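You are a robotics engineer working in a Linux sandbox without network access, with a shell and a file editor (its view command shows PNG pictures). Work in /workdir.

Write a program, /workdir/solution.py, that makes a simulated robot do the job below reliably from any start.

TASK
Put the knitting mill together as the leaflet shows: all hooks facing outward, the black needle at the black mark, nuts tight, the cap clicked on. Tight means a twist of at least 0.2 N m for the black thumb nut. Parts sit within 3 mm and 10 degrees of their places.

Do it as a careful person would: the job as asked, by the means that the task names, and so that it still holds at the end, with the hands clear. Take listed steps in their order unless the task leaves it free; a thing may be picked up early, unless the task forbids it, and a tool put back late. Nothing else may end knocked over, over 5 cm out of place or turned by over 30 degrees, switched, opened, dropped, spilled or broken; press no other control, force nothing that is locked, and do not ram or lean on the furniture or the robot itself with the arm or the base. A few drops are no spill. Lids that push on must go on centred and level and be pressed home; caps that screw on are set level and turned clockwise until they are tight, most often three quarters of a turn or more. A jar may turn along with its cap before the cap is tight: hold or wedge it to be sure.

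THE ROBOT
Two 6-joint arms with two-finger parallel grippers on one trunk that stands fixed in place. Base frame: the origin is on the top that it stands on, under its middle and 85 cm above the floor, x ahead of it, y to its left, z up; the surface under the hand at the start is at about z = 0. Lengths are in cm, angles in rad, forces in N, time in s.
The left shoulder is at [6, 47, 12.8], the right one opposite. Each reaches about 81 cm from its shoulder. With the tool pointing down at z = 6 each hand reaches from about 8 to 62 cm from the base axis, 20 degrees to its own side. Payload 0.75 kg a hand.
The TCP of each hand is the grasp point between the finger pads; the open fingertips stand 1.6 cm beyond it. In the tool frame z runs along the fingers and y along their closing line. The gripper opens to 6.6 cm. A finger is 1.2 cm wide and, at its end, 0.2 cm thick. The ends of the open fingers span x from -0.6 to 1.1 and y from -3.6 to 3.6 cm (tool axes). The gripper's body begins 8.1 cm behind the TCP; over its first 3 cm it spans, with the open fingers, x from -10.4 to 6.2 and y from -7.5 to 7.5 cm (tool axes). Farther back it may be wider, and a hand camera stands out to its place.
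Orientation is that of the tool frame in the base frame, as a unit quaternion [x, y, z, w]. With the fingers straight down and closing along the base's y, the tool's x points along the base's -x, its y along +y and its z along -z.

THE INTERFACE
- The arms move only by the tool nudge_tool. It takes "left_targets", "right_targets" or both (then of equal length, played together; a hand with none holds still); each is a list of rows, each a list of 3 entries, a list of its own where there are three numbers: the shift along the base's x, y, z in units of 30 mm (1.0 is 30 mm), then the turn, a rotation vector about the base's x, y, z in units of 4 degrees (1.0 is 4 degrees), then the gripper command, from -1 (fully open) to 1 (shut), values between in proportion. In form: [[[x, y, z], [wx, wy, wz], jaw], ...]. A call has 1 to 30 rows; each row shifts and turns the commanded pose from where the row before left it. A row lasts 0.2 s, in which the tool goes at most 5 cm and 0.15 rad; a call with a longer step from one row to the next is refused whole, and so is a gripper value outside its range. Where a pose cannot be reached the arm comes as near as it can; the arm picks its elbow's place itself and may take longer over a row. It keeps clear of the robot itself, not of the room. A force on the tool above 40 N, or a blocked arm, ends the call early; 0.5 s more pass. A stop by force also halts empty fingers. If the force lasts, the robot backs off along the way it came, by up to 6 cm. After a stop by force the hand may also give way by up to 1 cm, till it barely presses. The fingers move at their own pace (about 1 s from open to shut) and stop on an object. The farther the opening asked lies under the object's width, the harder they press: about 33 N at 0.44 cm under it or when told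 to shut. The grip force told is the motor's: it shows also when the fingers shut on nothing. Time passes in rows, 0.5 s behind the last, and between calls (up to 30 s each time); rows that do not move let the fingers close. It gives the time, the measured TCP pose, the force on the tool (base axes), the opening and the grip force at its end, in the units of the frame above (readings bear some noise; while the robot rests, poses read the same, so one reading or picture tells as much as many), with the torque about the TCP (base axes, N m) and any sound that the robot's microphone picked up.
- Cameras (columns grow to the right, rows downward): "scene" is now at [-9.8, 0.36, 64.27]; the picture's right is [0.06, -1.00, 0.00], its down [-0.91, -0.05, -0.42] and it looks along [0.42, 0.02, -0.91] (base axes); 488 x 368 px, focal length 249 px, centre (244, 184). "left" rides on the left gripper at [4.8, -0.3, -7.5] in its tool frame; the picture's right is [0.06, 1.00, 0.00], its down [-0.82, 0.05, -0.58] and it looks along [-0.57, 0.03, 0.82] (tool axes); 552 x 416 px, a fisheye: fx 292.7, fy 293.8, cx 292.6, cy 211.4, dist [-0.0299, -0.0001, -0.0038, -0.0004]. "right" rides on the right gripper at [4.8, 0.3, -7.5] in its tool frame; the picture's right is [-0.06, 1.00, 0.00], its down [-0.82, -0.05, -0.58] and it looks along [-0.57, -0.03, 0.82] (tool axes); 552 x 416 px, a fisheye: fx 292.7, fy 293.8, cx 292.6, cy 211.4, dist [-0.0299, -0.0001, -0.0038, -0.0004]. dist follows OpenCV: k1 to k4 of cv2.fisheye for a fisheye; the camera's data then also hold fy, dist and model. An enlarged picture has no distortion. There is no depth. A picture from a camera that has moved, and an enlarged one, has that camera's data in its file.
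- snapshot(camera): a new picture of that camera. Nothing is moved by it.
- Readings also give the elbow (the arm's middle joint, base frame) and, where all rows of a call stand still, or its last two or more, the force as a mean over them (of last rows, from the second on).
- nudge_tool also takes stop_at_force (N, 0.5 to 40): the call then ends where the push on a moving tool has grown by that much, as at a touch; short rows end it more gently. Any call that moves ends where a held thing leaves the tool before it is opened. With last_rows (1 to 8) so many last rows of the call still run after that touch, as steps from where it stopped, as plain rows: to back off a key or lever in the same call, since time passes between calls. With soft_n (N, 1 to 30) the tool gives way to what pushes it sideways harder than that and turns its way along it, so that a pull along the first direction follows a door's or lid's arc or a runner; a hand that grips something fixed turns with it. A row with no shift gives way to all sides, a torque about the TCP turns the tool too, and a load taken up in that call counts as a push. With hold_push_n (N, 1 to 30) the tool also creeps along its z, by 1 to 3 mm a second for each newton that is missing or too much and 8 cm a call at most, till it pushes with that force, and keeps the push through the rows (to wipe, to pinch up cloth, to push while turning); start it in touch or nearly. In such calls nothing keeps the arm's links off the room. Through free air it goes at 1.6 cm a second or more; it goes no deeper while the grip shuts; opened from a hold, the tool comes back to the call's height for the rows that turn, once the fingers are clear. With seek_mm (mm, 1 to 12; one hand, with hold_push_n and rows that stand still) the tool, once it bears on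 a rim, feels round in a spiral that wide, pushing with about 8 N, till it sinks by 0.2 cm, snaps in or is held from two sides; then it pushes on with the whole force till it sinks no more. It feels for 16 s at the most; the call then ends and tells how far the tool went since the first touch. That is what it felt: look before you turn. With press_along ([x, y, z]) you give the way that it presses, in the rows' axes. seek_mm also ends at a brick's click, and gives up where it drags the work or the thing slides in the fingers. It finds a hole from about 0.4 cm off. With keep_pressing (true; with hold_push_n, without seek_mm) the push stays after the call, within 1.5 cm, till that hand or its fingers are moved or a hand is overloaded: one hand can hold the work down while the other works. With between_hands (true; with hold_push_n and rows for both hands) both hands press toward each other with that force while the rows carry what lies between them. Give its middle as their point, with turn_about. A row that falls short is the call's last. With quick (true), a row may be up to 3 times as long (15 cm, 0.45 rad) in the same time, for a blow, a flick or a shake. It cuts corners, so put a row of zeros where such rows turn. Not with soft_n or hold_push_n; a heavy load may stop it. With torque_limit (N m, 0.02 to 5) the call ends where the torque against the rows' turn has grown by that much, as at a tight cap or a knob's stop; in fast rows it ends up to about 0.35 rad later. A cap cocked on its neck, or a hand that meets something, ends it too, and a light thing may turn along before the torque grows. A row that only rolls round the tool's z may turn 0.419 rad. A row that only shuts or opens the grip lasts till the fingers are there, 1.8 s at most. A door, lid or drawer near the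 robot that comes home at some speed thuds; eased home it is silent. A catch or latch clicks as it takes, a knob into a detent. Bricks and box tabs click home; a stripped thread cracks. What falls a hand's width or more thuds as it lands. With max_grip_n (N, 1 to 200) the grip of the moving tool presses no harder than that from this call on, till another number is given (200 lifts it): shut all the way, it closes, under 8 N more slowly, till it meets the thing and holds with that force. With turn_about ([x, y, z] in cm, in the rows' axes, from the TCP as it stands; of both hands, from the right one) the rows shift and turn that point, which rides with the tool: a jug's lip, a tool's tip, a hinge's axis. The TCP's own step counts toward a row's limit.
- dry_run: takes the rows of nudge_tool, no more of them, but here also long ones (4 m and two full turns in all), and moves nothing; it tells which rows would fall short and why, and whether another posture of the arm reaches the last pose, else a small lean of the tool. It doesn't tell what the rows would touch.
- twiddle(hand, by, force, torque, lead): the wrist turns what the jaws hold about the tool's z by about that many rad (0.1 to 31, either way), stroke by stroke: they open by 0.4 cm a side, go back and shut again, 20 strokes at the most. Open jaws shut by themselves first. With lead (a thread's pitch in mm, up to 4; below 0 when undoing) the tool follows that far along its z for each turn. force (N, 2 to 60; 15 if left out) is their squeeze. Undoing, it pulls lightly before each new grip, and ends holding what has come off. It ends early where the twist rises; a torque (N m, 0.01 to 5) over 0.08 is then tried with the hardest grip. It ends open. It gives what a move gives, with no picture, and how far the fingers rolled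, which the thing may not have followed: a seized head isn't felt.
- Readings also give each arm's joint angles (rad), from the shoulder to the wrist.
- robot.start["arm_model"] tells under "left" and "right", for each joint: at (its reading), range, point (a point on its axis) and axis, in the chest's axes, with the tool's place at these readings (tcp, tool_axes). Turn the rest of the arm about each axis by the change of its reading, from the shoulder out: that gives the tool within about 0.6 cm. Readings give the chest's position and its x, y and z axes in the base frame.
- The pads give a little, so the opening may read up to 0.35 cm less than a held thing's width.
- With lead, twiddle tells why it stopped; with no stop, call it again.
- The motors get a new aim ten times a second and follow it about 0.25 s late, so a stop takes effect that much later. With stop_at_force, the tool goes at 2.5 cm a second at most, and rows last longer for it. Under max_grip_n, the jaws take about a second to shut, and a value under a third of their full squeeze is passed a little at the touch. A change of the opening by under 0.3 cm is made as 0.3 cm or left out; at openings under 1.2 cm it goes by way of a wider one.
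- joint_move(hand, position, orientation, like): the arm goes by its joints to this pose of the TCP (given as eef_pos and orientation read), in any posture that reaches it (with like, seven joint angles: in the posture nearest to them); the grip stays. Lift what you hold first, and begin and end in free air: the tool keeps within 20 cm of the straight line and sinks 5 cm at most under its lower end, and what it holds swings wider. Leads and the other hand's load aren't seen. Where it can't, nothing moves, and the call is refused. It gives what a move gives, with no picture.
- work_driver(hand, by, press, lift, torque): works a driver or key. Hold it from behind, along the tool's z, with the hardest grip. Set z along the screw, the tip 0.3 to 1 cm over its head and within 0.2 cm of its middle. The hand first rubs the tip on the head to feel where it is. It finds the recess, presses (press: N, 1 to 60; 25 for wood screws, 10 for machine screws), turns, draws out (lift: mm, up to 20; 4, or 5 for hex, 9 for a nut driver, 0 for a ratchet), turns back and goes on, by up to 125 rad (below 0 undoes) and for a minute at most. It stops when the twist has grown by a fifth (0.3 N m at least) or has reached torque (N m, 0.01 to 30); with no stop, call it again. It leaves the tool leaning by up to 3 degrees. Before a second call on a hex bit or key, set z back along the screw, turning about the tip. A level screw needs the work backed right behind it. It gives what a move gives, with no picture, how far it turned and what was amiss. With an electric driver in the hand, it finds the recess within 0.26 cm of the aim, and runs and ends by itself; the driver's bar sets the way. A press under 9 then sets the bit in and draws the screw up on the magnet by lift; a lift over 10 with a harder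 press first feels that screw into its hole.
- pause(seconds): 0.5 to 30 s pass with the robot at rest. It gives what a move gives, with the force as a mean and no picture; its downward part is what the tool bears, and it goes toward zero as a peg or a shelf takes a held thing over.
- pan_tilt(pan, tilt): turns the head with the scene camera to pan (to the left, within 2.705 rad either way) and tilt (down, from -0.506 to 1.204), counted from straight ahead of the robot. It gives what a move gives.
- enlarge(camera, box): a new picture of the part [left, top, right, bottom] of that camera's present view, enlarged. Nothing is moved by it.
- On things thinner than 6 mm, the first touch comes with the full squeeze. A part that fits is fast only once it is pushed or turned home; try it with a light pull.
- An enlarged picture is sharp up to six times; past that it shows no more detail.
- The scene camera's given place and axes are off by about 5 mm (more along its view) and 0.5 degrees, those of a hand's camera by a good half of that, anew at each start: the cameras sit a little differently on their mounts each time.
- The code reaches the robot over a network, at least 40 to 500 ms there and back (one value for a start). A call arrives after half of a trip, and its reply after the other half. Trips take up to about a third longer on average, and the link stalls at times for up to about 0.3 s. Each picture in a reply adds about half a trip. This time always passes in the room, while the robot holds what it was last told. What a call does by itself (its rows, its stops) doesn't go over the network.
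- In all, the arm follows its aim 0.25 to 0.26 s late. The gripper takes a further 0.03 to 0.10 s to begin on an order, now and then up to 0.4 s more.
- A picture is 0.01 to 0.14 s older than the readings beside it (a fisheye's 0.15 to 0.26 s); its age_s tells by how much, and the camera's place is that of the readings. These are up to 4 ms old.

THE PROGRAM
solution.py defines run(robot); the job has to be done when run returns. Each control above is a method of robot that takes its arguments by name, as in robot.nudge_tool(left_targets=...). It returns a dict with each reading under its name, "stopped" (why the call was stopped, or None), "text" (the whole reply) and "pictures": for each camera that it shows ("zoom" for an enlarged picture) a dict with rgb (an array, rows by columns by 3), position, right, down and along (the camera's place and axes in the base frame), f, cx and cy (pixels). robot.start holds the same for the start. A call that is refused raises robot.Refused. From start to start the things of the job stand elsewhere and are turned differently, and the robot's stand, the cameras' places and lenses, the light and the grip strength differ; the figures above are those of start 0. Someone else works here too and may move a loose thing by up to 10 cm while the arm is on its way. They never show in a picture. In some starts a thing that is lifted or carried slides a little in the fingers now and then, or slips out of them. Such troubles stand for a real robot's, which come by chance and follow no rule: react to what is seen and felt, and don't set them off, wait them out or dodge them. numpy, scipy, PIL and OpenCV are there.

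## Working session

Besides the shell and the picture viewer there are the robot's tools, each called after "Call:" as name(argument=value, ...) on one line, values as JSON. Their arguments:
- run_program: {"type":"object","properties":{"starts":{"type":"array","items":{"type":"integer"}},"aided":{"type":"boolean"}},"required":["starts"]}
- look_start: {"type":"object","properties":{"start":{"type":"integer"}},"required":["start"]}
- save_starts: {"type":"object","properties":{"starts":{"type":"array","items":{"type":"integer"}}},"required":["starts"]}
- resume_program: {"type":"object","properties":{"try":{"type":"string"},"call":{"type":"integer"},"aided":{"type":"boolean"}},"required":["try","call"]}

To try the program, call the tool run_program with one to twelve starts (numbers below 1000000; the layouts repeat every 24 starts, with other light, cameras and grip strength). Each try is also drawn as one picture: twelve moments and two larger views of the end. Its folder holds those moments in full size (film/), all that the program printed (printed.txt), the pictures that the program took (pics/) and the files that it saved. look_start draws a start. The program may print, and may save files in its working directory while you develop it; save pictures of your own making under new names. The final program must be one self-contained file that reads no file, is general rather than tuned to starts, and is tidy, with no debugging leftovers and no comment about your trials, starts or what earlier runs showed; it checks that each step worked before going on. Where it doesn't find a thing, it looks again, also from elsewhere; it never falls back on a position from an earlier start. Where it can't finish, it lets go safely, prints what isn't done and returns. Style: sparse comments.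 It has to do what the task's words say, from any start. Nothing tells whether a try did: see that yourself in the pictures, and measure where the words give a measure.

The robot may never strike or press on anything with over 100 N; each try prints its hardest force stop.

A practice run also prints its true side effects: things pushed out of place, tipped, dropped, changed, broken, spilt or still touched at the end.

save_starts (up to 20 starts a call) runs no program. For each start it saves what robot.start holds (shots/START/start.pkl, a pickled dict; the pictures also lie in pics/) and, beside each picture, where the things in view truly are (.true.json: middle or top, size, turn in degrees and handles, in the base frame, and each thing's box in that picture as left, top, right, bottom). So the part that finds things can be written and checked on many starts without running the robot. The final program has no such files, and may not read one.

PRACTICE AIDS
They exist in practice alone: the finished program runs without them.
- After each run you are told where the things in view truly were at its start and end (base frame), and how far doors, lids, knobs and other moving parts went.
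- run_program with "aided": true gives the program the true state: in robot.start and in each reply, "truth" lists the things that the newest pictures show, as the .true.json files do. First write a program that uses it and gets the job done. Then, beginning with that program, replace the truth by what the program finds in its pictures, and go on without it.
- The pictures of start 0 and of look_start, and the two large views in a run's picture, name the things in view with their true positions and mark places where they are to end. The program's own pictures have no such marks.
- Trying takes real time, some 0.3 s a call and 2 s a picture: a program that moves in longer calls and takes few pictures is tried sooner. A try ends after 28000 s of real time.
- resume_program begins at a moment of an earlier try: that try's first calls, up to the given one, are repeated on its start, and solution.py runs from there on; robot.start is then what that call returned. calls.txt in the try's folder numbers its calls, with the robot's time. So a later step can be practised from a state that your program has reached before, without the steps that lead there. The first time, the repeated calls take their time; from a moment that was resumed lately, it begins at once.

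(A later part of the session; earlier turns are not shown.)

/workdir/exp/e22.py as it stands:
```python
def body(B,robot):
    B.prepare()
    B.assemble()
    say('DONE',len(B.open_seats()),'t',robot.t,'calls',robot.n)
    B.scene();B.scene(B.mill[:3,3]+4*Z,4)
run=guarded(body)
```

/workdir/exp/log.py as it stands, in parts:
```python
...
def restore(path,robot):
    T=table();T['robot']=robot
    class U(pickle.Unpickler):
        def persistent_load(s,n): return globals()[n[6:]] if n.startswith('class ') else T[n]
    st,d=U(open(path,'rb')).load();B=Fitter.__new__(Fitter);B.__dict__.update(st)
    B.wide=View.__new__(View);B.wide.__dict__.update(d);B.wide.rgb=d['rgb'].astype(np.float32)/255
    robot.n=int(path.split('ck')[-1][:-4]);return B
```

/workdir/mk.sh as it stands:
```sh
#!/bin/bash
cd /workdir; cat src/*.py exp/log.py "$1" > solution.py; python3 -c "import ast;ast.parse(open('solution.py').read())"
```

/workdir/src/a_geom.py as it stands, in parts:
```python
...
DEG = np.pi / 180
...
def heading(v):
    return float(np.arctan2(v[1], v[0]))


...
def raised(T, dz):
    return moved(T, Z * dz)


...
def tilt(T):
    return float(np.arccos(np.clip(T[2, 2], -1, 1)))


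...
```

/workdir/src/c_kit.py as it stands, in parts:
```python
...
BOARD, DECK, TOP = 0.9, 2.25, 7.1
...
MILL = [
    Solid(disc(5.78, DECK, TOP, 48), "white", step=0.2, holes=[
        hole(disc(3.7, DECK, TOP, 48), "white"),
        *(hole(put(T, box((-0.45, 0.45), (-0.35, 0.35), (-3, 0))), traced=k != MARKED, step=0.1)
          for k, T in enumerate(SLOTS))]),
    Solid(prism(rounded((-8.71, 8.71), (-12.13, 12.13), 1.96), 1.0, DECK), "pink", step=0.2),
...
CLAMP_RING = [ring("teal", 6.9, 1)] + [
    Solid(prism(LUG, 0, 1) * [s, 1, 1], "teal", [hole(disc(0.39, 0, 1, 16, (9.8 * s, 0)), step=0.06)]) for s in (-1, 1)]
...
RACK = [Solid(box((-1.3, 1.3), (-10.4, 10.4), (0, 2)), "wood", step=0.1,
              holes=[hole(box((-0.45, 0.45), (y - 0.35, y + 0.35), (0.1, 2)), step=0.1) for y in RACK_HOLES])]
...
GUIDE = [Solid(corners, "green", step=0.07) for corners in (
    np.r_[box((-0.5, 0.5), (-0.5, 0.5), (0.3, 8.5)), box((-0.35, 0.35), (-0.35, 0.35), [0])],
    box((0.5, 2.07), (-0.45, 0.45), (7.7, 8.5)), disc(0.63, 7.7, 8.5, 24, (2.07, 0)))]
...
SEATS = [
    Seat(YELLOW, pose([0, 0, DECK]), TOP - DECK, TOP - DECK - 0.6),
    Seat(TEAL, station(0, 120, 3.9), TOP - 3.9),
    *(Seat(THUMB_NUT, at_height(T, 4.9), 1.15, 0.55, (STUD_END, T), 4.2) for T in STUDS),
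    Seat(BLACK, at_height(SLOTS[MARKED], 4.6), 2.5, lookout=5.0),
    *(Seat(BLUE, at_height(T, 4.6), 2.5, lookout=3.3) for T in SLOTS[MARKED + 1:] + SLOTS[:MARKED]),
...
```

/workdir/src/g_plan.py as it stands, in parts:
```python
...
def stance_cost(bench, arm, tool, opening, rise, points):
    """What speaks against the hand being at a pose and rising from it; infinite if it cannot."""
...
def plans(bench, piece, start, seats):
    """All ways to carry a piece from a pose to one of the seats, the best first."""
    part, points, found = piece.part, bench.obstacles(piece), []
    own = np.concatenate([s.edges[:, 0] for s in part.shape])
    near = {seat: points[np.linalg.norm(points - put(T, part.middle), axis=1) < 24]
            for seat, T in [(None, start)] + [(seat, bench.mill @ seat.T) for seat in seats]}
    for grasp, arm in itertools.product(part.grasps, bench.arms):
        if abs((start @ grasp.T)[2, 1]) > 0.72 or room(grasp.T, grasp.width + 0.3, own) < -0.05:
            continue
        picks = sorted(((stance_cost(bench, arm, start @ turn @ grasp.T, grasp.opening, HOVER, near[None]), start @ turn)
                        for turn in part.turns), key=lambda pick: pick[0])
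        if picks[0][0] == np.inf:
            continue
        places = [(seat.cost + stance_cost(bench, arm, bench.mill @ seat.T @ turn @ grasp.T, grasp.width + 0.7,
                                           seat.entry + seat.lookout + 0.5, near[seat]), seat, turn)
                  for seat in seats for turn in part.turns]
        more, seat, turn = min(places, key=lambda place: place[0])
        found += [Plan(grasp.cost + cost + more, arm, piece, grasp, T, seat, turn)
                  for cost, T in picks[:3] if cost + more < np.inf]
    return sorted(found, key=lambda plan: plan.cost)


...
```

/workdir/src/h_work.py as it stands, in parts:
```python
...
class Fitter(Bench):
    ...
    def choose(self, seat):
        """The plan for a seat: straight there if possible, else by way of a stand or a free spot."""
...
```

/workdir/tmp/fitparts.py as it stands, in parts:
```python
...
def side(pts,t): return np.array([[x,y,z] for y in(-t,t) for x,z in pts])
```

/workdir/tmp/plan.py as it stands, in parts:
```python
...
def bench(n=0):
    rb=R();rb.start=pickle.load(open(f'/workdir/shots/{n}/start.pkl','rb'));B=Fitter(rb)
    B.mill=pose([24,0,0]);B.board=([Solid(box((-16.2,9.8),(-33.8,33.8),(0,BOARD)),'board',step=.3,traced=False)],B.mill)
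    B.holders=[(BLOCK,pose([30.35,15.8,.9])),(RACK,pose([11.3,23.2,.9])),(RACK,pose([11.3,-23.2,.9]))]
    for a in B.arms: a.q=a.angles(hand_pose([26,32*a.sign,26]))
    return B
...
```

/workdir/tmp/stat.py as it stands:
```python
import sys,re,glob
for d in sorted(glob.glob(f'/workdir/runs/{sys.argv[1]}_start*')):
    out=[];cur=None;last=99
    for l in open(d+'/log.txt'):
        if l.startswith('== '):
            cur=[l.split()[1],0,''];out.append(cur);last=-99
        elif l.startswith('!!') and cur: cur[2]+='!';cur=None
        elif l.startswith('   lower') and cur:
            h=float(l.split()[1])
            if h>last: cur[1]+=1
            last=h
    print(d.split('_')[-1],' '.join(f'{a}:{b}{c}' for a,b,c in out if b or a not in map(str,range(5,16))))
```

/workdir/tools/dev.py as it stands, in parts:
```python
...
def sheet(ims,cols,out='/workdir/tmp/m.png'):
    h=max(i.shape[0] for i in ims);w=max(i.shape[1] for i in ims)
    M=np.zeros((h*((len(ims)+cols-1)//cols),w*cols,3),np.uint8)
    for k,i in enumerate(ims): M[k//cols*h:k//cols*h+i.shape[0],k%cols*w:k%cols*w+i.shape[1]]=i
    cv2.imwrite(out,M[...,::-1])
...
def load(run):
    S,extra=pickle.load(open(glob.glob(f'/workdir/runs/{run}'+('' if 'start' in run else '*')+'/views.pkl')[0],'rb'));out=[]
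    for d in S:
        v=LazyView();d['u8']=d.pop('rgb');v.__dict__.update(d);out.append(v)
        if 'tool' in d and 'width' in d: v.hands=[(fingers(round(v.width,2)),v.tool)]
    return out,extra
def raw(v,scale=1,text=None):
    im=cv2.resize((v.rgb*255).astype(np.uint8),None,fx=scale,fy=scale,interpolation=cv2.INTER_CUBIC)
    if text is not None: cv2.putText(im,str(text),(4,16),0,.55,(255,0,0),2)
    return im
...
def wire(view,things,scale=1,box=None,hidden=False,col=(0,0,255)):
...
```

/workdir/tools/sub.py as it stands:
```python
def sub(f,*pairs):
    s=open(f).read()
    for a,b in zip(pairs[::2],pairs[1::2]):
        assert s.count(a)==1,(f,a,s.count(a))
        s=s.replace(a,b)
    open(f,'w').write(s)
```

```bash
cd /workdir && cat > tmp/e.py <<'E'
exec(open('tools/sub.py').read())
sub('src/g_plan.py','''        places = [(seat.cost + stance_cost(bench, arm, bench.mill @ seat.T @ turn @ grasp.T, grasp.width + 0.7,
                                           seat.entry + seat.lookout + 0.5, near[seat]), seat, turn)
''','''        places = [(seat.cost + stance_cost(bench, arm, raised(bench.mill @ seat.T @ turn @ grasp.T, seat.release),
                                           grasp.width + 0.7, seat.entry + seat.lookout + 0.5 - seat.release, near[seat]),
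                   seat, turn)
''')
E
python3 tmp/e.py; ls runs/024_start2; cat > tmp/plan2.py <<'E'
exec(open('tools/dev.py').read())
exec(open('exp/log.py').read())
import time
class R:
    n=0
    def dry_run(s,**k): return dict(text='')
for run in sys.argv[1:]:
    ck=sorted(glob.glob(f'runs/{run}/ck*.pkl'),key=lambda f:int(f.split('ck')[-1][:-4]))[0]
    B=restore(ck,R());out=[];t0=time.time()
    for k,seat in enumerate(SEATS):
        for n in range(4):
            try: p=B.choose(seat)
            except Exception as e: out.append(f'{k}:FAIL {e}');break
            T0,T1=p.start@p.grasp.T,B.mill@p.seat.T@p.turn@p.grasp.T
            out.append('%d%s:%.1f'%(k,p.arm.side[0],p.cost)+('' if k<18 else str([(round(heading(-T[:3,0])/DEG),round(180-tilt(T)/DEG)) for T in (T0,T1)]))+'*'*(p.seat is not seat))
            pc=p.piece;pc.T=B.mill@p.seat.T@p.turn;pc.holder=MILL if p.seat.T[2,3]>BOARD+1 else RACK if p.seat.entry else None
            if p.seat is seat: pc.seat=seat;break
    print(run,' '.join(out),'%.0fs'%(time.time()-t0),flush=True)
E
(python3 tmp/plan2.py 024_start0 024_start2 024_start10 & python3 tmp/plan2.py 024_start12 024_start14 024_start19; wait)
```

```text
calls.txt
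ck109.pkl
ck49.pkl
ck61.pkl
ck73.pkl
ck85.pkl
ck97.pkl
film
film.png
lag.pkl
log.txt
pics
printed.txt
solution.py
views.pkl
024_start12 0l:0.3 1r:0.6 2r:0.6 3l:0.0 4l:0.7 5r:0.6 6r:0.5 7r:0.5 8r:0.7 9r:0.9 10r:1.0 11l:0.8 12l:0.7 13l:0.5 14l:0.5 15l:0.6 16r:0.4 17r:0.1 18l:0.4[(-56, 2), (-90, 0)] 19l:0.7[(-1, 0), (-145, 0)] 8s
024_start0 0l:0.3 1r:0.6 2r:0.6 3l:0.1 4l:0.7 5r:0.6 6r:0.5 7r:0.5 8r:0.7 9r:0.9 10r:1.0 11l:0.8 12l:0.7 13l:0.5 14l:0.5 15l:0.6 16r:0.4 17r:0.2 18l:0.5[(-24, 3), (-90, 0)] 19l:3.3[(-170, 40), (-145, 50)]* 19l:1.7[(-55, 15), (35, 15)] 10s
024_start14 0l:0.3 1r:0.6 2r:0.6 3l:0.1 4l:0.7 5r:0.6 6r:0.5 7r:0.6 8r:0.7 9r:0.9 10r:1.1 11l:0.9 12l:0.7 13l:0.5 14l:0.5 15l:0.6 16r:0.4 17r:0.3 18l:0.4[(-84, 2), (-90, 0)] 19l:4.5[(-52, 19), (-145, 70)]* 19l:1.8[(-55, 15), (35, 15)] 9s
024_start2 0l:0.3 1r:0.6 2r:0.6 3l:0.1 4l:0.7 5r:0.6 6r:0.5 7r:0.5 8r:0.7 9r:0.9 10r:1.0 11l:0.8 12l:0.7 13l:0.5 14l:0.4 15l:0.6 16r:0.4 17r:0.2 18l:0.4[(-72, 2), (-90, 0)] 19l:3.5[(68, 39), (-145, 50)]* 19l:1.7[(-55, 15), (35, 15)] 10s
024_start19 0l:0.4 1r:0.6 2r:0.5 3l:0.0 4l:0.7 5r:0.5 6r:0.4 7r:0.5 8r:0.7 9r:0.8 10r:1.0 11l:0.9 12l:0.7 13l:0.5 14l:0.5 15l:0.6 16r:0.3 17r:0.2 18l:0.4[(-146, 1), (-90, 0)] 19l:3.6[(-100, 40), (35, 50)]* 19l:1.8[(-55, 15), (35, 15)] 10s
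024_start10 0l:0.3 1r:0.6 2r:0.6 3l:0.1 4l:0.7 5r:0.6 6r:0.5 7r:0.6 8r:0.7 9r:0.9 10r:1.0 11l:0.8 12l:0.7 13l:0.5 14l:0.5 15l:0.6 16r:0.4 17r:0.3 18:FAIL 'R' object has no attribute 'enlarge' 19r:10.8[(-99, 23), (125, 70)]* 19l:1.0[(35, 0), (-145, 0)] 41s
```

```bash
cd /workdir && ./mk.sh exp/e22.py
```

```text
(no output)
```

Call:
run_program(starts=[0,2,10,14])

```text
start 0: the program ran to its end; ended at 1206 s after 681 calls; force stops 0; side effects: none; picture: runs/025_start0/film.png
truly, at the start (base frame, cm): yellow gear ring middle [32.4, 31.1, 1.4], turned -71.0 degrees; teal clamp ring middle [24.8, -24.0, 1.4], turned -50.0 degrees; black hook needle middle [11.0, 21.4, 4.5], turned -180.0 degrees; blue hook needle middle [11.0, 17.8, 4.5], turned -180.0 degrees; blue hook needle middle [11.0, 14.2, 4.5], turned -180.0 degrees; blue hook needle middle [11.0, -14.2, 4.5], turned -180.0 degrees; blue hook needle middle [11.0, -17.8, 4.5], turned -180.0 degrees; blue hook needle middle [11.0, -21.4, 4.5], turned -180.0 degrees; blue hook needle middle [11.0, -25.0, 4.5], turned -180.0 degrees; blue hook needle middle [11.0, -28.6, 4.5], turned -180.0 degrees; blue hook needle middle [11.0, -32.2, 4.5], turned -180.0 degrees; blue hook needle middle [11.0, 32.2, 4.5], turned -180.0 degrees; blue hook needle middle [11.0, 28.6, 4.5], turned -180.0 degrees; blue hook needle middle [11.0, 25.0, 4.5], turned -180.0 degrees; white crank wheel middle [10.9, -2.8, 4.2], turned -90.0 degrees; green yarn guide middle [19.4, 24.0, 1.5], turned -78.0 degrees
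truly, at the end (base frame, cm): yellow gear ring middle [23.9, -0.1, 3.0], turned -72.0 degrees; teal clamp ring middle [23.9, -0.2, 4.4], turned -62.0 degrees; black hook needle middle [18.9, 0.0, 8.1], turned 178.0 degrees; blue hook needle middle [26.5, 4.2, 8.1], turned 58.0 degrees; blue hook needle middle [28.3, 2.3, 8.1], turned 29.0 degrees; blue hook needle middle [28.9, -0.3, 8.1], turned -2.0 degrees; blue hook needle middle [28.2, -2.8, 8.1], turned -32.0 degrees; blue hook needle middle [26.3, -4.6, 8.1], turned -62.0 degrees; blue hook needle middle [23.8, -5.2, 8.1], turned -92.0 degrees; blue hook needle middle [21.3, -4.4, 8.1], turned -121.0 degrees; blue hook needle middle [19.5, -2.5, 8.1], turned -152.0 degrees; blue hook needle middle [19.6, 2.6, 8.1], turned 148.0 degrees; blue hook needle middle [21.5, 4.4, 8.1], turned 118.0 degrees; blue hook needle middle [24.0, 4.9, 8.1], turned 88.0 degrees; white crank wheel middle [17.7, -7.1, 5.6], turned -94.0 degrees; green yarn guide middle [30.3, 4.1, 6.6], turned 33.0 degrees

start 2: the program ran to its end; ended at 1221 s after 707 calls; force stops 0; side effects: none; picture: runs/025_start2/film.png
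truly, at the start (base frame, cm): yellow gear ring middle [27.2, 29.3, 1.6], turned 92.0 degrees; teal clamp ring middle [24.8, -24.0, 1.4], turned -50.0 degrees; black hook needle middle [11.0, 21.4, 4.5], turned 180.0 degrees; blue hook needle middle [11.0, 17.8, 4.5], turned 180.0 degrees; blue hook needle middle [11.0, 14.2, 4.5], turned 180.0 degrees; blue hook needle middle [11.0, -14.2, 4.5], turned 180.0 degrees; blue hook needle middle [11.0, -17.8, 4.5], turned 180.0 degrees; blue hook needle middle [11.0, -21.4, 4.5], turned 180.0 degrees; blue hook needle middle [11.0, -25.0, 4.5], turned 180.0 degrees; blue hook needle middle [11.0, -28.6, 4.5], turned 180.0 degrees; blue hook needle middle [11.0, -32.2, 4.5], turned 180.0 degrees; blue hook needle middle [11.0, 32.2, 4.5], turned 180.0 degrees; blue hook needle middle [11.0, 28.6, 4.5], turned 180.0 degrees; blue hook needle middle [11.0, 25.0, 4.5], turned 180.0 degrees; white crank wheel middle [10.9, -2.8, 4.2], turned -90.0 degrees; green yarn guide middle [28.4, 17.2, 1.5], turned 159.0 degrees
truly, at the end (base frame, cm): yellow gear ring middle [23.9, 0.3, 3.0], turned 111.0 degrees; teal clamp ring middle [23.9, 0.1, 4.4], turned -62.0 degrees; black hook needle middle [18.8, 0.3, 8.1], turned 179.0 degrees; blue hook needle middle [26.5, 4.4, 8.1], turned 58.0 degrees; blue hook needle middle [28.3, 2.6, 8.1], turned 29.0 degrees; blue hook needle middle [28.9, 0.1, 8.1], turned -1.0 degrees; blue hook needle middle [28.1, -2.4, 8.1], turned -32.0 degrees; blue hook needle middle [26.3, -4.2, 8.1], turned -62.0 degrees; blue hook needle middle [23.7, -4.9, 8.1], turned -91.0 degrees; blue hook needle middle [21.2, -4.2, 8.1], turned -121.0 degrees; blue hook needle middle [19.4, -2.3, 8.1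], turned -151.0 degrees; blue hook needle middle [19.5, 2.8, 8.1], turned 149.0 degrees; blue hook needle middle [21.4, 4.6, 8.1], turned 119.0 degrees; blue hook needle middle [23.9, 5.3, 8.1], turned 89.0 degrees; white crank wheel middle [17.7, -6.8, 5.6], turned -92.0 degrees; green yarn guide middle [18.7, 17.8, 1.5], turned 142.0 degrees
Traceback (most recent call last):
  File "solution.py", line 1813, in run
    try: body(B,robot)
         ~~~~^^^^^^^^^
  File "solution.py", line 1845, in body
    B.assemble()
    ~~~~~~~~~~^^
  File "solution.py", line 1752, in assemble
    raise Trouble(f"the {seat.part.name} could not be fitted")
<run_path>.Trouble: the green yarn guide could not be fitted

start 10: the program ran to its end; ended at 1387 s after 746 calls; force stops 0; side effects: none; picture: runs/025_start10/film.png
truly, at the start (base frame, cm): yellow gear ring middle [29.9, 29.2, 1.6], turned 166.0 degrees; teal clamp ring middle [24.8, -24.0, 1.4], turned -50.0 degrees; black hook needle middle [11.0, 21.4, 4.5], turned 180.0 degrees; blue hook needle middle [11.0, 17.8, 4.5], turned 180.0 degrees; blue hook needle middle [11.0, 14.2, 4.5], turned 180.0 degrees; blue hook needle middle [11.0, -17.8, 4.5], turned 180.0 degrees; blue hook needle middle [11.0, -21.4, 4.5], turned 180.0 degrees; blue hook needle middle [11.0, -25.0, 4.5], turned 180.0 degrees; blue hook needle middle [11.0, -28.6, 4.5], turned 180.0 degrees; blue hook needle middle [11.0, -32.2, 4.5], turned 180.0 degrees; blue hook needle middle [11.0, 32.2, 4.5], turned 180.0 degrees; blue hook needle middle [11.0, 28.6, 4.5], turned 180.0 degrees; blue hook needle middle [11.0, 25.0, 4.5], turned 180.0 degrees; white crank wheel middle [10.9, -2.8, 4.2], turned -90.0 degrees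; green yarn guide middle [35.3, -7.6, 1.2], turned -14.0 degrees; orange row counter middle [2.1, 19.2, 1.1], turned 119.0 degrees
truly, at the end (base frame, cm): yellow gear ring middle [23.8, 0.1, 3.0], turned 85.0 degrees; teal clamp ring middle [23.9, 0.1, 4.4], turned -62.0 degrees; black hook needle middle [18.8, 0.1, 8.1], turned 179.0 degrees; blue hook needle middle [26.4, 4.3, 8.1], turned 59.0 degrees; blue hook needle middle [28.3, 2.5, 8.1], turned 28.0 degrees; blue hook needle middle [28.9, -0.1, 8.1], turned -1.0 degrees; blue hook needle middle [28.2, -2.6, 8.1], turned -31.0 degrees; blue hook needle middle [26.2, -4.4, 8.1], turned -62.0 degrees; blue hook needle middle [23.7, -5.0, 8.1], turned -92.0 degrees; blue hook needle middle [21.2, -4.3, 8.1], turned -122.0 degrees; blue hook needle middle [19.4, -2.4, 8.1], turned -152.0 degrees; blue hook needle middle [19.5, 2.6, 8.1], turned 148.0 degrees; blue hook needle middle [21.4, 4.4, 8.1], turned 119.0 degrees; blue hook needle middle [24.0, 5.0, 8.1], turned 88.0 degrees; white crank wheel middle [17.7, -6.9, 5.6], turned -93.0 degrees; green yarn guide middle [30.2, 4.3, 6.6], turned 33.0 degrees

start 14: the program ran to its end; ended at 1219 s after 743 calls; force stops 0; side effects: none; picture: runs/025_start14/film.png
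truly, at the start (base frame, cm): yellow gear ring middle [34.6, 27.7, 1.5], turned 45.0 degrees; teal clamp ring middle [24.8, -24.0, 1.4], turned -50.0 degrees; black hook needle middle [11.0, 21.4, 4.5], turned -180.0 degrees; blue hook needle middle [11.0, 17.8, 4.5], turned -180.0 degrees; blue hook needle middle [11.0, 14.2, 4.5], turned -180.0 degrees; blue hook needle middle [11.0, -14.2, 4.5], turned -180.0 degrees; blue hook needle middle [11.0, -17.8, 4.5], turned -180.0 degrees; blue hook needle middle [11.0, -21.4, 4.5], turned -180.0 degrees; blue hook needle middle [11.0, -25.0, 4.5], turned -180.0 degrees; blue hook needle middle [11.0, -28.6, 4.5], turned -180.0 degrees; blue hook needle middle [11.0, -32.2, 4.5], turned -180.0 degrees; blue hook needle middle [11.0, 32.2, 4.5], turned -180.0 degrees; blue hook needle middle [11.0, 28.6, 4.5], turned -180.0 degrees; blue hook needle middle [11.0, 25.0, 4.5], turned -180.0 degrees; white crank wheel middle [10.9, -2.8, 4.2], turned -90.0 degrees; green yarn guide middle [21.5, 22.9, 1.5], turned 38.0 degrees
truly, at the end (base frame, cm): yellow gear ring middle [23.8, -0.1, 3.0], turned 44.0 degrees; teal clamp ring middle [23.9, -0.1, 4.4], turned -62.0 degrees; black hook needle middle [18.8, 0.2, 8.1], turned 178.0 degrees; blue hook needle middle [26.5, 4.2, 8.1], turned 58.0 degrees; blue hook needle middle [28.2, 2.3, 8.1], turned 28.0 degrees; blue hook needle middle [28.9, -0.2, 8.1], turned -2.0 degrees; blue hook needle middle [28.0, -2.7, 8.1], turned -32.0 degrees; blue hook needle middle [26.1, -4.5, 8.1], turned -62.0 degrees; blue hook needle middle [23.7, -5.1, 8.1], turned -92.0 degrees; blue hook needle middle [21.2, -4.3, 8.1], turned -122.0 degrees; blue hook needle middle [19.4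, -2.4, 8.1], turned -152.0 degrees; blue hook needle middle [19.5, 2.6, 8.1], turned 148.0 degrees; blue hook needle middle [21.4, 4.5, 8.1], turned 118.0 degrees; blue hook needle middle [24.0, 5.0, 8.1], turned 88.0 degrees; white crank wheel middle [17.5, -7.0, 5.6], turned -91.0 degrees; green yarn guide middle [30.3, 4.1, 6.6], turned 33.0 degrees
```

```bash
cd /workdir; python3 tmp/stat.py 025; for s in 0 2 10 14; do echo "--- $s"; grep -E '^!!|twist|DONE|HEARD|^== 1[89]|meets' runs/025_start$s/log.txt | cut -c1-170; done
```

```text
start0 0:1 1:1 2:1 3:1 4:1 5:1 6:1 7:1 8:1 9:1 10:1 11:1 12:1 13:1 14:1 15:1 16:1 17:1 18:1 19:1 19:1
start10 0:1 1:1 2:1 3:1 4:1 5:1 6:1 7:1 8:1 9:1 10:1 11:1 12:1 13:1 14:1 15:1 16:1 17:1 18:1 19:0! 19:0! 19:0 19:1 19:1
start14 0:1 1:0! 1:1 2:1 3:1 4:2 5:1 6:1 7:1 8:1 9:1 10:1 11:1 12:1 13:1 14:1 15:1 16:1 17:1 18:1 19:1 19:1
start2 0:1 1:2 2:1 3:1 4:1 5:1 6:1 7:1 8:1 9:1 10:1 11:1 12:1 13:1 14:1 15:1 16:1 17:1 18:1 19:0!
--- 0
  twist 0.33 drag 0.02
  twist 0.32 drag 0.00
   HEARD snap
== 18 orange row counter left cost 0.54 t 1068.6 call 604  yaw/lean [(-24, 3), (-92, 0)]
== 19 green yarn guide left cost 3.35 t 1112.3 call 627 staged yaw/lean [(-170, 40), (-147, 50)]
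== 19 green yarn guide left cost 1.68 t 1149.1 call 646  yaw/lean [(-57, 15), (33, 15)]
DONE 0 t 1200.0 calls 679
--- 2
  twist 0.31 drag 0.04
  twist 0.32 drag 0.02
  meets robot
  meets robot
   HEARD snap
== 18 orange row counter left cost 0.35 t 1041.6 call 644  yaw/lean [(-72, 2), (-91, 0)]
== 19 green yarn guide left cost 3.55 t 1076.9 call 665 staged yaw/lean [(68, 39), (-146, 50)]
!! the green yarn guide is not where it was t 1088.1 call 668 [[], []]
!! no grip is found for the green yarn guide t 1097.0 call 679 [[], []]
!! no grip is found for the green yarn guide t 1097.0 call 686 [[], []]
!! no grip is found for the green yarn guide t 1097.0 call 693 [[], []]
!! no grip is found for the green yarn guide t 1097.0 call 700 [[], []]
--- 10
  twist 0.29 drag 0.03
  twist 0.30 drag 0.01
  meets robot
   HEARD snap
== 18 orange row counter left cost 0.42 t 1026.7 call 639  yaw/lean [(-61, 1), (-91, 0)]
== 19 green yarn guide right cost 7.26 t 1059.6 call 658 staged yaw/lean [(-99, 23), (124, 70)]
!! no grip is found for the green yarn guide t 1102.8 call 662 [[], []]
== 19 green yarn guide right cost 7.51 t 1143.5 call 673 staged yaw/lean [(-99, 22), (124, 70)]
!! no grip is found for the green yarn guide t 1185.2 call 676 [[], []]
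== 19 green yarn guide right cost 7.51 t 1221.2 call 687 staged yaw/lean [(-99, 23), (124, 70)]
== 19 green yarn guide right cost 8.84 t 1263.6 call 690 staged yaw/lean [(-112, 32), (124, 70)]
== 19 green yarn guide left cost 1.01 t 1328.4 call 711  yaw/lean [(34, 0), (-146, 0)]
DONE 0 t 1382.8 calls 744
--- 14
!! the teal clamp ring is not where it was t 150.0 call 73 [[], []]
  twist 0.30 drag 0.01
  twist 0.30 drag 0.04
  meets robot
  meets robot
  meets robot
  meets robot
  meets robot
  meets robot
  meets robot
  meets robot
  meets robot
  meets robot
  meets robot
  meets robot
  meets robot
   HEARD snap
  meets robot
== 18 orange row counter left cost 0.81 t 1087.9 call 662  yaw/lean [(-85, 15), (-92, 15)]
== 19 green yarn guide left cost 4.55 t 1124.4 call 685 staged yaw/lean [(-52, 19), (-147, 70)]
== 19 green yarn guide left cost 1.77 t 1162.3 call 706  yaw/lean [(-57, 15), (33, 15)]
DONE 0 t 1214.1 calls 741
```

View /workdir/runs/025_start0/film.png

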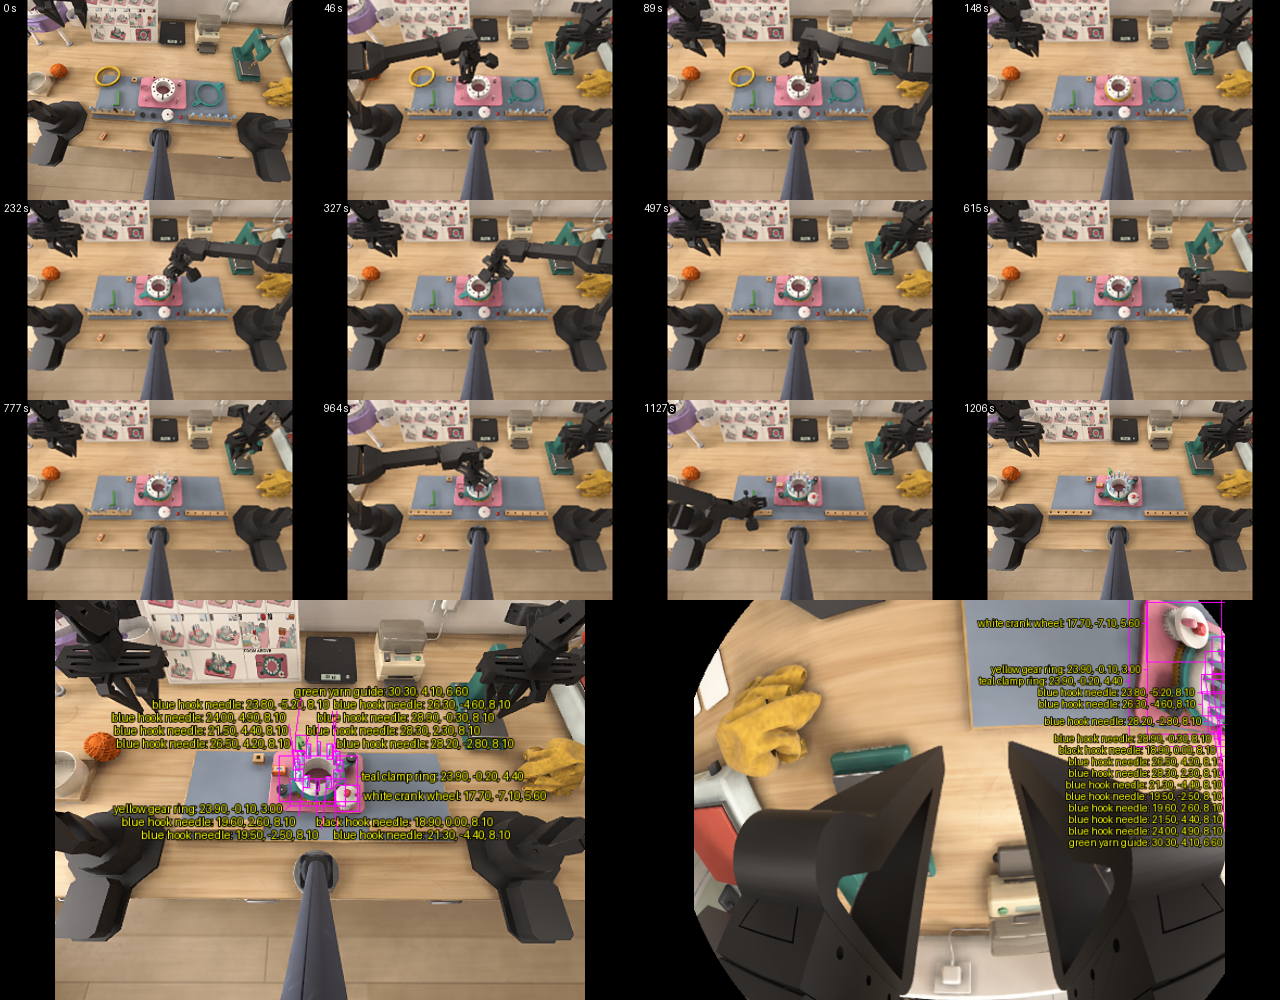

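```bash
cd /workdir && sed -n '/^== 19/,$p' runs/025_start2/log.txt | grep -v review | cut -c1-160 | head -40; echo; grep -B12 -A22 '^!! the teal' runs/025_start14/log.txt | cut -c1-160; ls runs/025_start2 | grep ck | tr '\n' ' '
```

```text
== 19 green yarn guide left cost 3.55 t 1076.9 call 665 staged yaw/lean [(68, 39), (-146, 50)]
   [115 green yarn guide]
  inspect 0.00 0.00 0.00 [-0.   0.   0.8 -0.1  1.5 -0. ]
!! the green yarn guide is not where it was t 1088.1 call 668 [[], []]
# ck seat 19 call 668
   [116 scene]
   [117 scene]
  track 0.72 [ 0.1 -0.   0.  -0.  -0.   0. ]
   [118 scene]
   [119 scene]
  rack 0.46 [ 11.35 -21.28] 
   [120 scene]
  rack 0.43 [11.15 21.55] 
   [121 scene]
  rack 0.22 [11.28 -8.63] 
   [122 scene]
  spot green yarn guide 0.89 [18.81 18.08  0.97]
green yarn guide [153.8 148.9   4.9 -88.1  21.9 -35.6]
# ck seat 19 call 679
!! no grip is found for the green yarn guide t 1097.0 call 679 [[], []]
# ck seat 19 call 679
   [123 scene]
   [124 scene]
  track 0.71 [-0. -0.  0. -0. -0. -0.]
   [125 scene]
   [126 scene]
  rack 0.46 [ 11.35 -21.28] 
   [127 scene]
  rack 0.43 [11.15 21.55] 
   [128 scene]
  rack 0.21 [11.28 -8.63] 
   [129 scene]
  spot green yarn guide 0.90 [19.12 18.35  0.56]
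green yarn guide [155.5 149.9   0.9 -87.8  21.8 -35.5]
# ck seat 19 call 686
!! no grip is found for the green yarn guide t 1097.0 call 686 [[], []]
# ck seat 19 call 686
   [130 scene]
   [131 scene]
  track 0.72 [ 0. -0.  0. -0. -0.  0.]

    sink 0.0 [[0.8, -1.5, 1.9]] [ 0.1 -0.3  0.1]
    sink 0.0 [[0.3, -0.7, 0.5]] [-0.  -0.2  0. ]
    sink 0.0 [[0.3, -0.3, 0.2]] [-0.1 -0.2  0. ]
   lower 4.60 [ 0.   0.5 45.   0.2  0.  -0. ] [1.7, -3.4, 4.2] []
   lower 4.25 [ 0.5 -0.5 42.7  0.1 -0.  -0. ] [0.7, -2.1, 3.6] []
   lower 3.95 [ 0.6 -0.1 40.6  0.1 -0.1 -0. ] [2.3, -3.9, 7.1] []
   [28 yellow gear ring]
  check 0.69 0.33 0.87 [ 0.   0.2  3.7  2.   0.9 -0.2]
# ck seat 1 call 70
== 1 teal clamp ring right cost 0.62 t 138.4 call 70  yaw/lean [(130, 1), (120, 0)]
   [29 teal clamp ring]
  inspect 0.04 0.02 0.07 [4.7 0.2 0.3 0.2 0.3 5.7]
!! the teal clamp ring is not where it was t 150.0 call 73 [[], []]
# ck seat 1 call 73
   [30 scene]
   [31 scene]
  track 0.66 [-0.  -0.1  0.   0.  -0.  -0. ]
   [32 scene]
  review yellow gear ring 0.69 0.63 [ 1.3  0.4  0.5  1.5 -0.9  0.2]
   [33 scene]
  rack 0.48 [11.27 23.08] uuauuu
   [34 scene]
  rack 0.54 [ 11.53 -23.29] uuuuuu
   [35 scene]
  spot teal clamp ring 0.94 [ 21.01 -22.     1.16]
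  spot teal clamp ring 0.40 [ 42.8  -49.11   1.18]
   [36 scene]
  spot white crank wheel 0.80 [11.05 -2.87  4.03]
   [37 scene]
  spot red cap 0.94 [11.31 -9.51  1.47]
   [38 scene]
   [39 scene]
   [40 scene]
  spot orange row counter 0.94 [ 1.68 11.16  1.39]
   [41 scene]
ck105.pkl ck197.pkl ck292.pkl ck317.pkl ck343.pkl ck364.pkl ck389.pkl ck415.pkl ck439.pkl ck462.pkl ck49.pkl ck490.pkl ck513.pkl ck536.pkl ck558.pkl ck583.pkl ck615.pkl ck643.pkl ck665.pkl ck668.pkl ck679.pkl ck686.pkl ck693.pkl ck700.pkl ck707.pkl ck71.pkl 
```

```bash
cd /workdir && cat > tmp/a.py <<'E'
exec(open('tools/dev.py').read())
V,_=load('025_start2')
k=[i for i,v in enumerate(V) if 'green' in v.tag][0]
W=load('025_start14')[0];j=[i for i,v in enumerate(W) if 'teal' in v.tag][0]
U=load('025_start10')[0];m=[i for i,v in enumerate(U) if 'green' in v.tag]
ims=[raw(V[k]),raw(V[k+1]),raw(V[k+6]),wire(W[j],[(CLAMP_RING,W[j].T0)]),wire(U[m[0]],[(GUIDE,U[m[0]].T0)]),wire(U[m[3]],[(GUIDE,U[m[3]].T0)])]
sheet(ims,3)
E
python3 tmp/a.py
```

```text
(no output)
```

View /workdir/tmp/m.png

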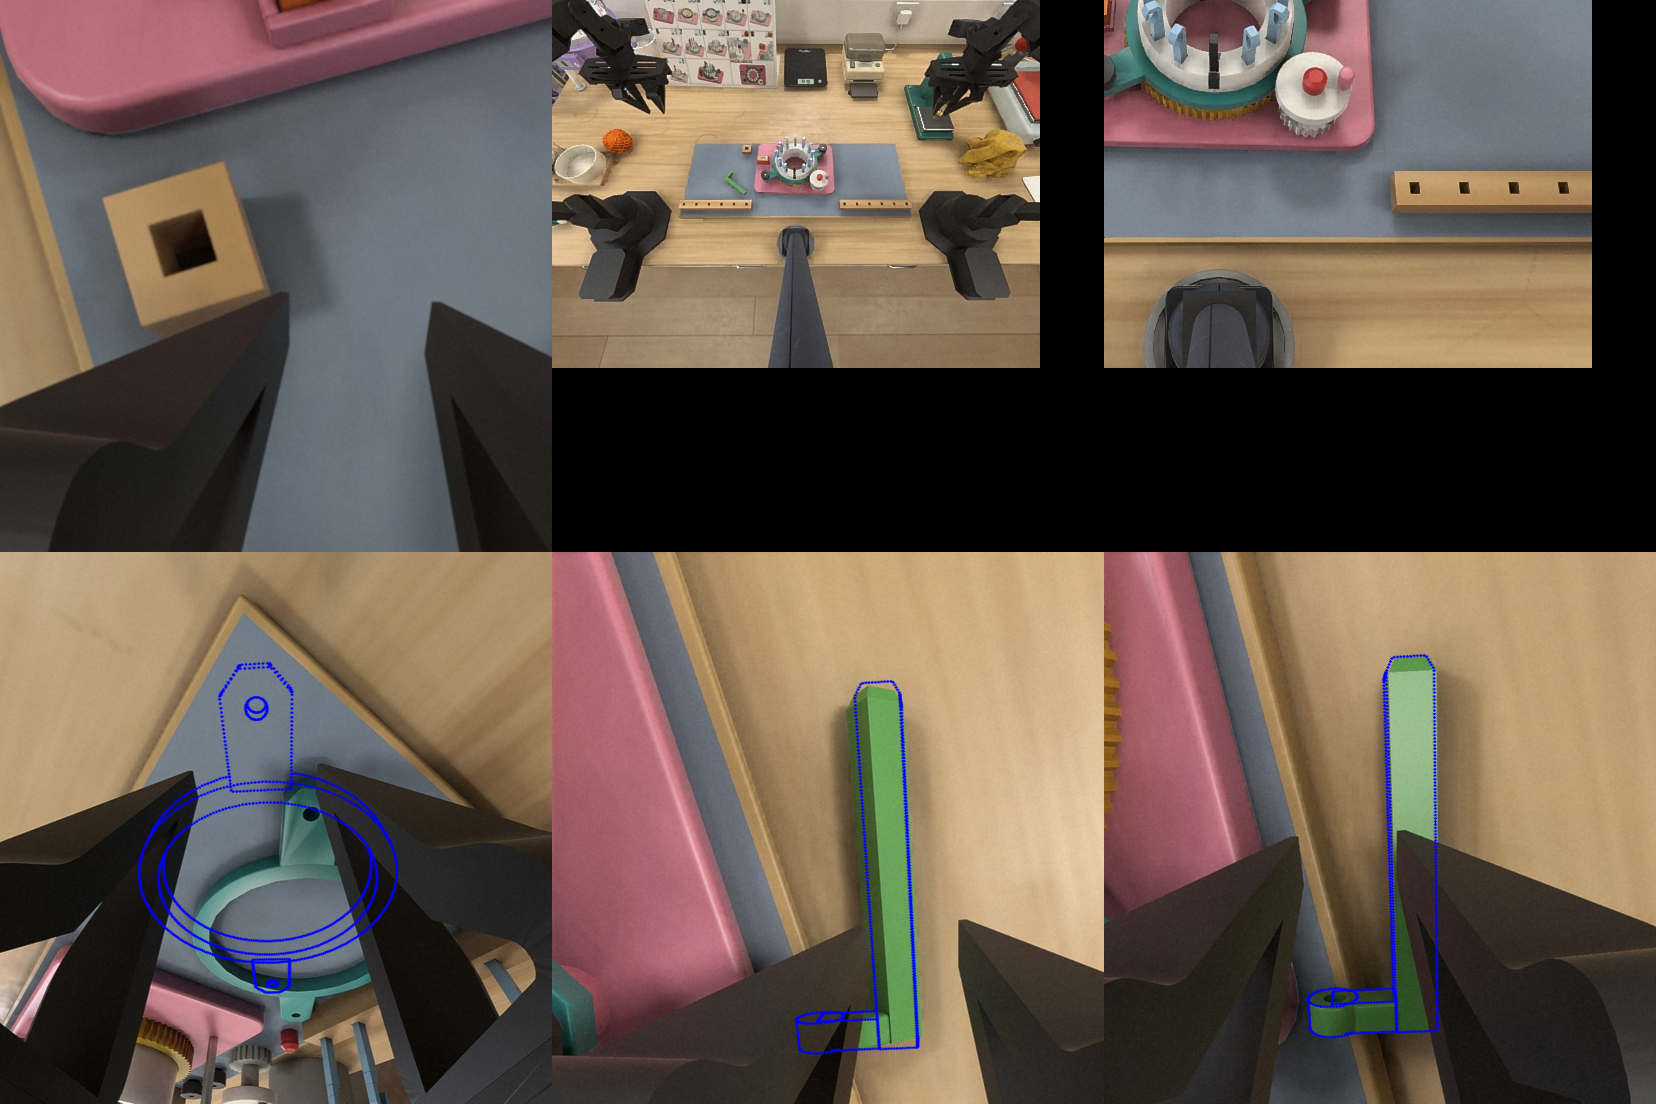

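```bash
cd /workdir && sed -n '/^== 1 /,/^== 2 /p' runs/025_start2/log.txt | grep -v '^   \[' | cut -c1-160; sed -n '/^== 4 /,/^== 5 /p' runs/025_start14/log.txt | grep -v '^   \[' | cut -c1-160; cat runs/025_start*/log.txt | grep 'in hand' | awk '{s=$3; for(i=1;i<=NF;i++) if($i=="slid") t=$(i+1); if (t>s+0.04) print}' | cut -c1-160
```

```text
== 1 teal clamp ring right cost 0.60 t 134.2 call 71  yaw/lean [(130, 0), (120, 0)]
  inspect 0.78 0.46 0.92 [-3.5 -0.6 -0.2 -0.3  0.4  0.3]
    sink 0.9 [[0.7, 0.9, 9.4]] [ 0.   0.1 -0.4]
    sink 0.0 [[-0.8, -0.2, -0.2]] [-0.  -0.1  0.2]
  at grasp [ 0.8 -0.3  0.8  0.1 -0.4  0.1]
  width 2.58 [ 0.5  0.1  0.1  0.  -0.3  0.3]
   mill 0.63 n 211 [-0.4 -0.8 -0.1 -0.2 -0.3  0. ]
  in hand 0.79 0.54 [-0.7 -0.1 -0.7 -0.3  0.4  0.1] slid 0.80 [-0.8 -0.1 -0.9 -0.3  0.5  0.1] width 2.58
    sink 0.5 [[0.1, 0.9, 5.7], [-0.1, 0.7, 5.6]] [ 0.  -0.   0.1]
    sink 0.0 [[0.8, 1.2, 1.7], [0.8, 1.2, 1.8]] [0.2 0.  0. ]
    sink 0.0 [[0.0, 0.4, -0.3], [0.0, 0.4, -0.3]] [0.1 0.  0. ]
   lower 2.95 [ 0.1  0.9 29.4  0.1 -0.1  0. ] [0.4, 2.4, 4.9] []
   lower 1.85 [ 0.   0.8 19.3  0.1  0.   0. ] [1.0, 2.3, 4.2] []
   lower 0.75 [0.2 1.3 9.9 0.2 0.1 0.2] [0.0, 1.9, 5.4] []
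   lower 0.00 [ 0.5  1.3  9.7  0.6 -0.1  0.2] [0.8, 2.4, 19.5] []
   mill 0.67 n 237 [-0.  -0.4  0.2  0.  -0.1  0.1]
  in hand 0.79 0.53 [-0.8 -0.2 -0.7 -0.3  0.5  0.2] slid 0.80 [-0.9 -0.2 -0.8 -0.3  0.7  0.2] width 2.58
    sink 0.5 [[0.9, 1.5, 4.7], [0.8, 1.4, 4.4]] [ 0.3 -0.2  0.1]
    sink 0.0 [[0.6, 0.7, -0.3], [0.5, 0.6, 0.1]] [-0.2  0.1  0.1]
    sink 0.0 [[0.7, 0.2, -1.7], [0.8, 0.2, -1.2]] [-0.1  0.2 -0. ]
    sink 0.0 [[0.6, 0.1, -1.5], [0.7, 0.1, -1.0]] [-0.1  0.2 -0. ]
    sink 0.0 [[-0.3, -0.3, -3.6], [-0.4, -0.4, -3.5]] [-0.2  0.   0.1]
    sink 0.0 [[-0.0, -0.3, -3.4], [-0.1, -0.4, -3.2]] [-0.1  0.1  0. ]
   lower 2.95 [ 0.3  0.1 29.3  0.1 -0.3  0.1] [-1.0, -0.4, 2.5] []
   lower 1.85 [-0.2 -0.3 20.1  0.1 -0.2  0.1] [1.6, 1.9, 4.3] []
   lower 0.75 [ 0.1  0.  10.   0.3 -0.2  0.1] [1.0, 3.1, 4.3] []
   lower 0.00 [-0.4 -0.1  2.2  0.2  0.1 -0.1] [0.4, 3.6, 3.9] []
   lower -0.30 [ 0.2  0.4 -0.1  0.4 -0.1 -0.1] [1.7, 1.5, 5.6] []
  check 0.72 0.31 0.93 [-0.5  0.3  0.1  0.4 -1.   0.1]
# ck seat 2 call 105
== 2 black thumb nut right cost 0.57 t 188.5 call 106  yaw/lean [(76, 0), (45, 0)]
== 4 black needle left cost 0.68 t 522.6 call 297  yaw/lean [(0, 0), (-2, 0)]
  inspect 0.71 0.65 0.92 [-0.2  0.2  0.   0.   0.   0.1]
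    sink 0.9 [[0.2, 0.9, 8.6]] [ 0.1  0.2 -0.1]
    sink 0.0 [[0.3, 0.4, 0.0]] [ 0.1  0.2 -0.2]
  at grasp [ 0.5 -0.7 -0.1  0.  -0.2 -0.2]
  width 0.53 [ 0.5 -0.5 -0.6  0.1 -0.2 -0.3]
   mill 0.61 n 537 [ 0.   0.3  0.3 -0.   0.  -0. ]
  in hand 0.74 0.72 [ 0.  -0.3  0.2 -0.2  0.2  0.9] slid 0.75 [ 0.2 -0.2  0.6 -0.1  0.3  0.2] width 0.53
    sink 0.5 [[-0.5, 0.9, -1.1]] [-0.6  0.  -0. ]
    sink 0.0 [[-0.6, -0.1, -5.1]] [-0.2  0.1 -0.1]
    sink 0.0 [[-0.0, 0.6, -3.0]] [-0.2  0.3 -0.1]
    sink 0.0 [[0.6, 0.9, -2.7]] [-0.1  0.1  0.1]
    sink 0.0 [[-0.2, -0.5, -1.5]] [ 0.1 -0.   0.1]
   lower 2.25 [-0.1  0.4 22.4 -0.  -0.1 -0.1] [2.8, -7.5, 4.2] []
   lower 1.15 [-1.   0.5 15.1 -0.2  0.1 -0.1] [0.7, -7.2, 4.9] []
   lower 0.00 [-0.4 -0.3  6.5 -0.4  0.1 -0. ] [-0.4, -3.6, 4.9] []
   mill 0.61 n 530 [-0.3  0.2  0.1  0.   0.2 -0. ]
  in hand 0.71 0.76 [0.1 0.3 0.4 0.3 0.4 0.7] slid 0.71 [0.1 0.3 0.8 0.3 0.5 0.8] width 0.53
    sink 0.5 [[-0.4, -1.2, 10.7]] [ 0.8 -0.2  0.5]
    sink 0.0 [[-0.2, 0.9, 2.8]] [0.1 0.1 0.1]
    sink 0.0 [[-0.2, 0.3, 1.4]] [ 0.2  0.1 -0.2]
   lower 2.25 [-0.  -0.  23.5 -0.2 -0.2  0. ] [2.1, -2.9, 4.6] []
   lower 1.15 [-0.1 -0.3 13.5 -0.2 -0.2  0. ] [1.0, -4.0, 6.4] []
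   lower 0.00 [-0.1  0.1  2.6 -0.2 -0.2  0. ] [1.0, -3.4, 5.8] []
   lower -0.30 [-0.2  0.1  0.  -0.2 -0.2  0. ] [0.0, -1.2, 8.1] []
  check 0.61 0.69 0.96 [-0.5  0.2 -2.1 -0.2  0.4 -0.2]
# ck seat 5 call 329
== 5 blue needle right cost 0.63 t 572.5 call 330  yaw/lean [(0, 0), (28, 0)]
  in hand 0.46 0.35 [ 0.1 -0.   0.2 -0.1  0.2  2.6] slid 0.54 [ 0.2  0.5  0.9  0.5  0.4 -0.2] width 0.55
```

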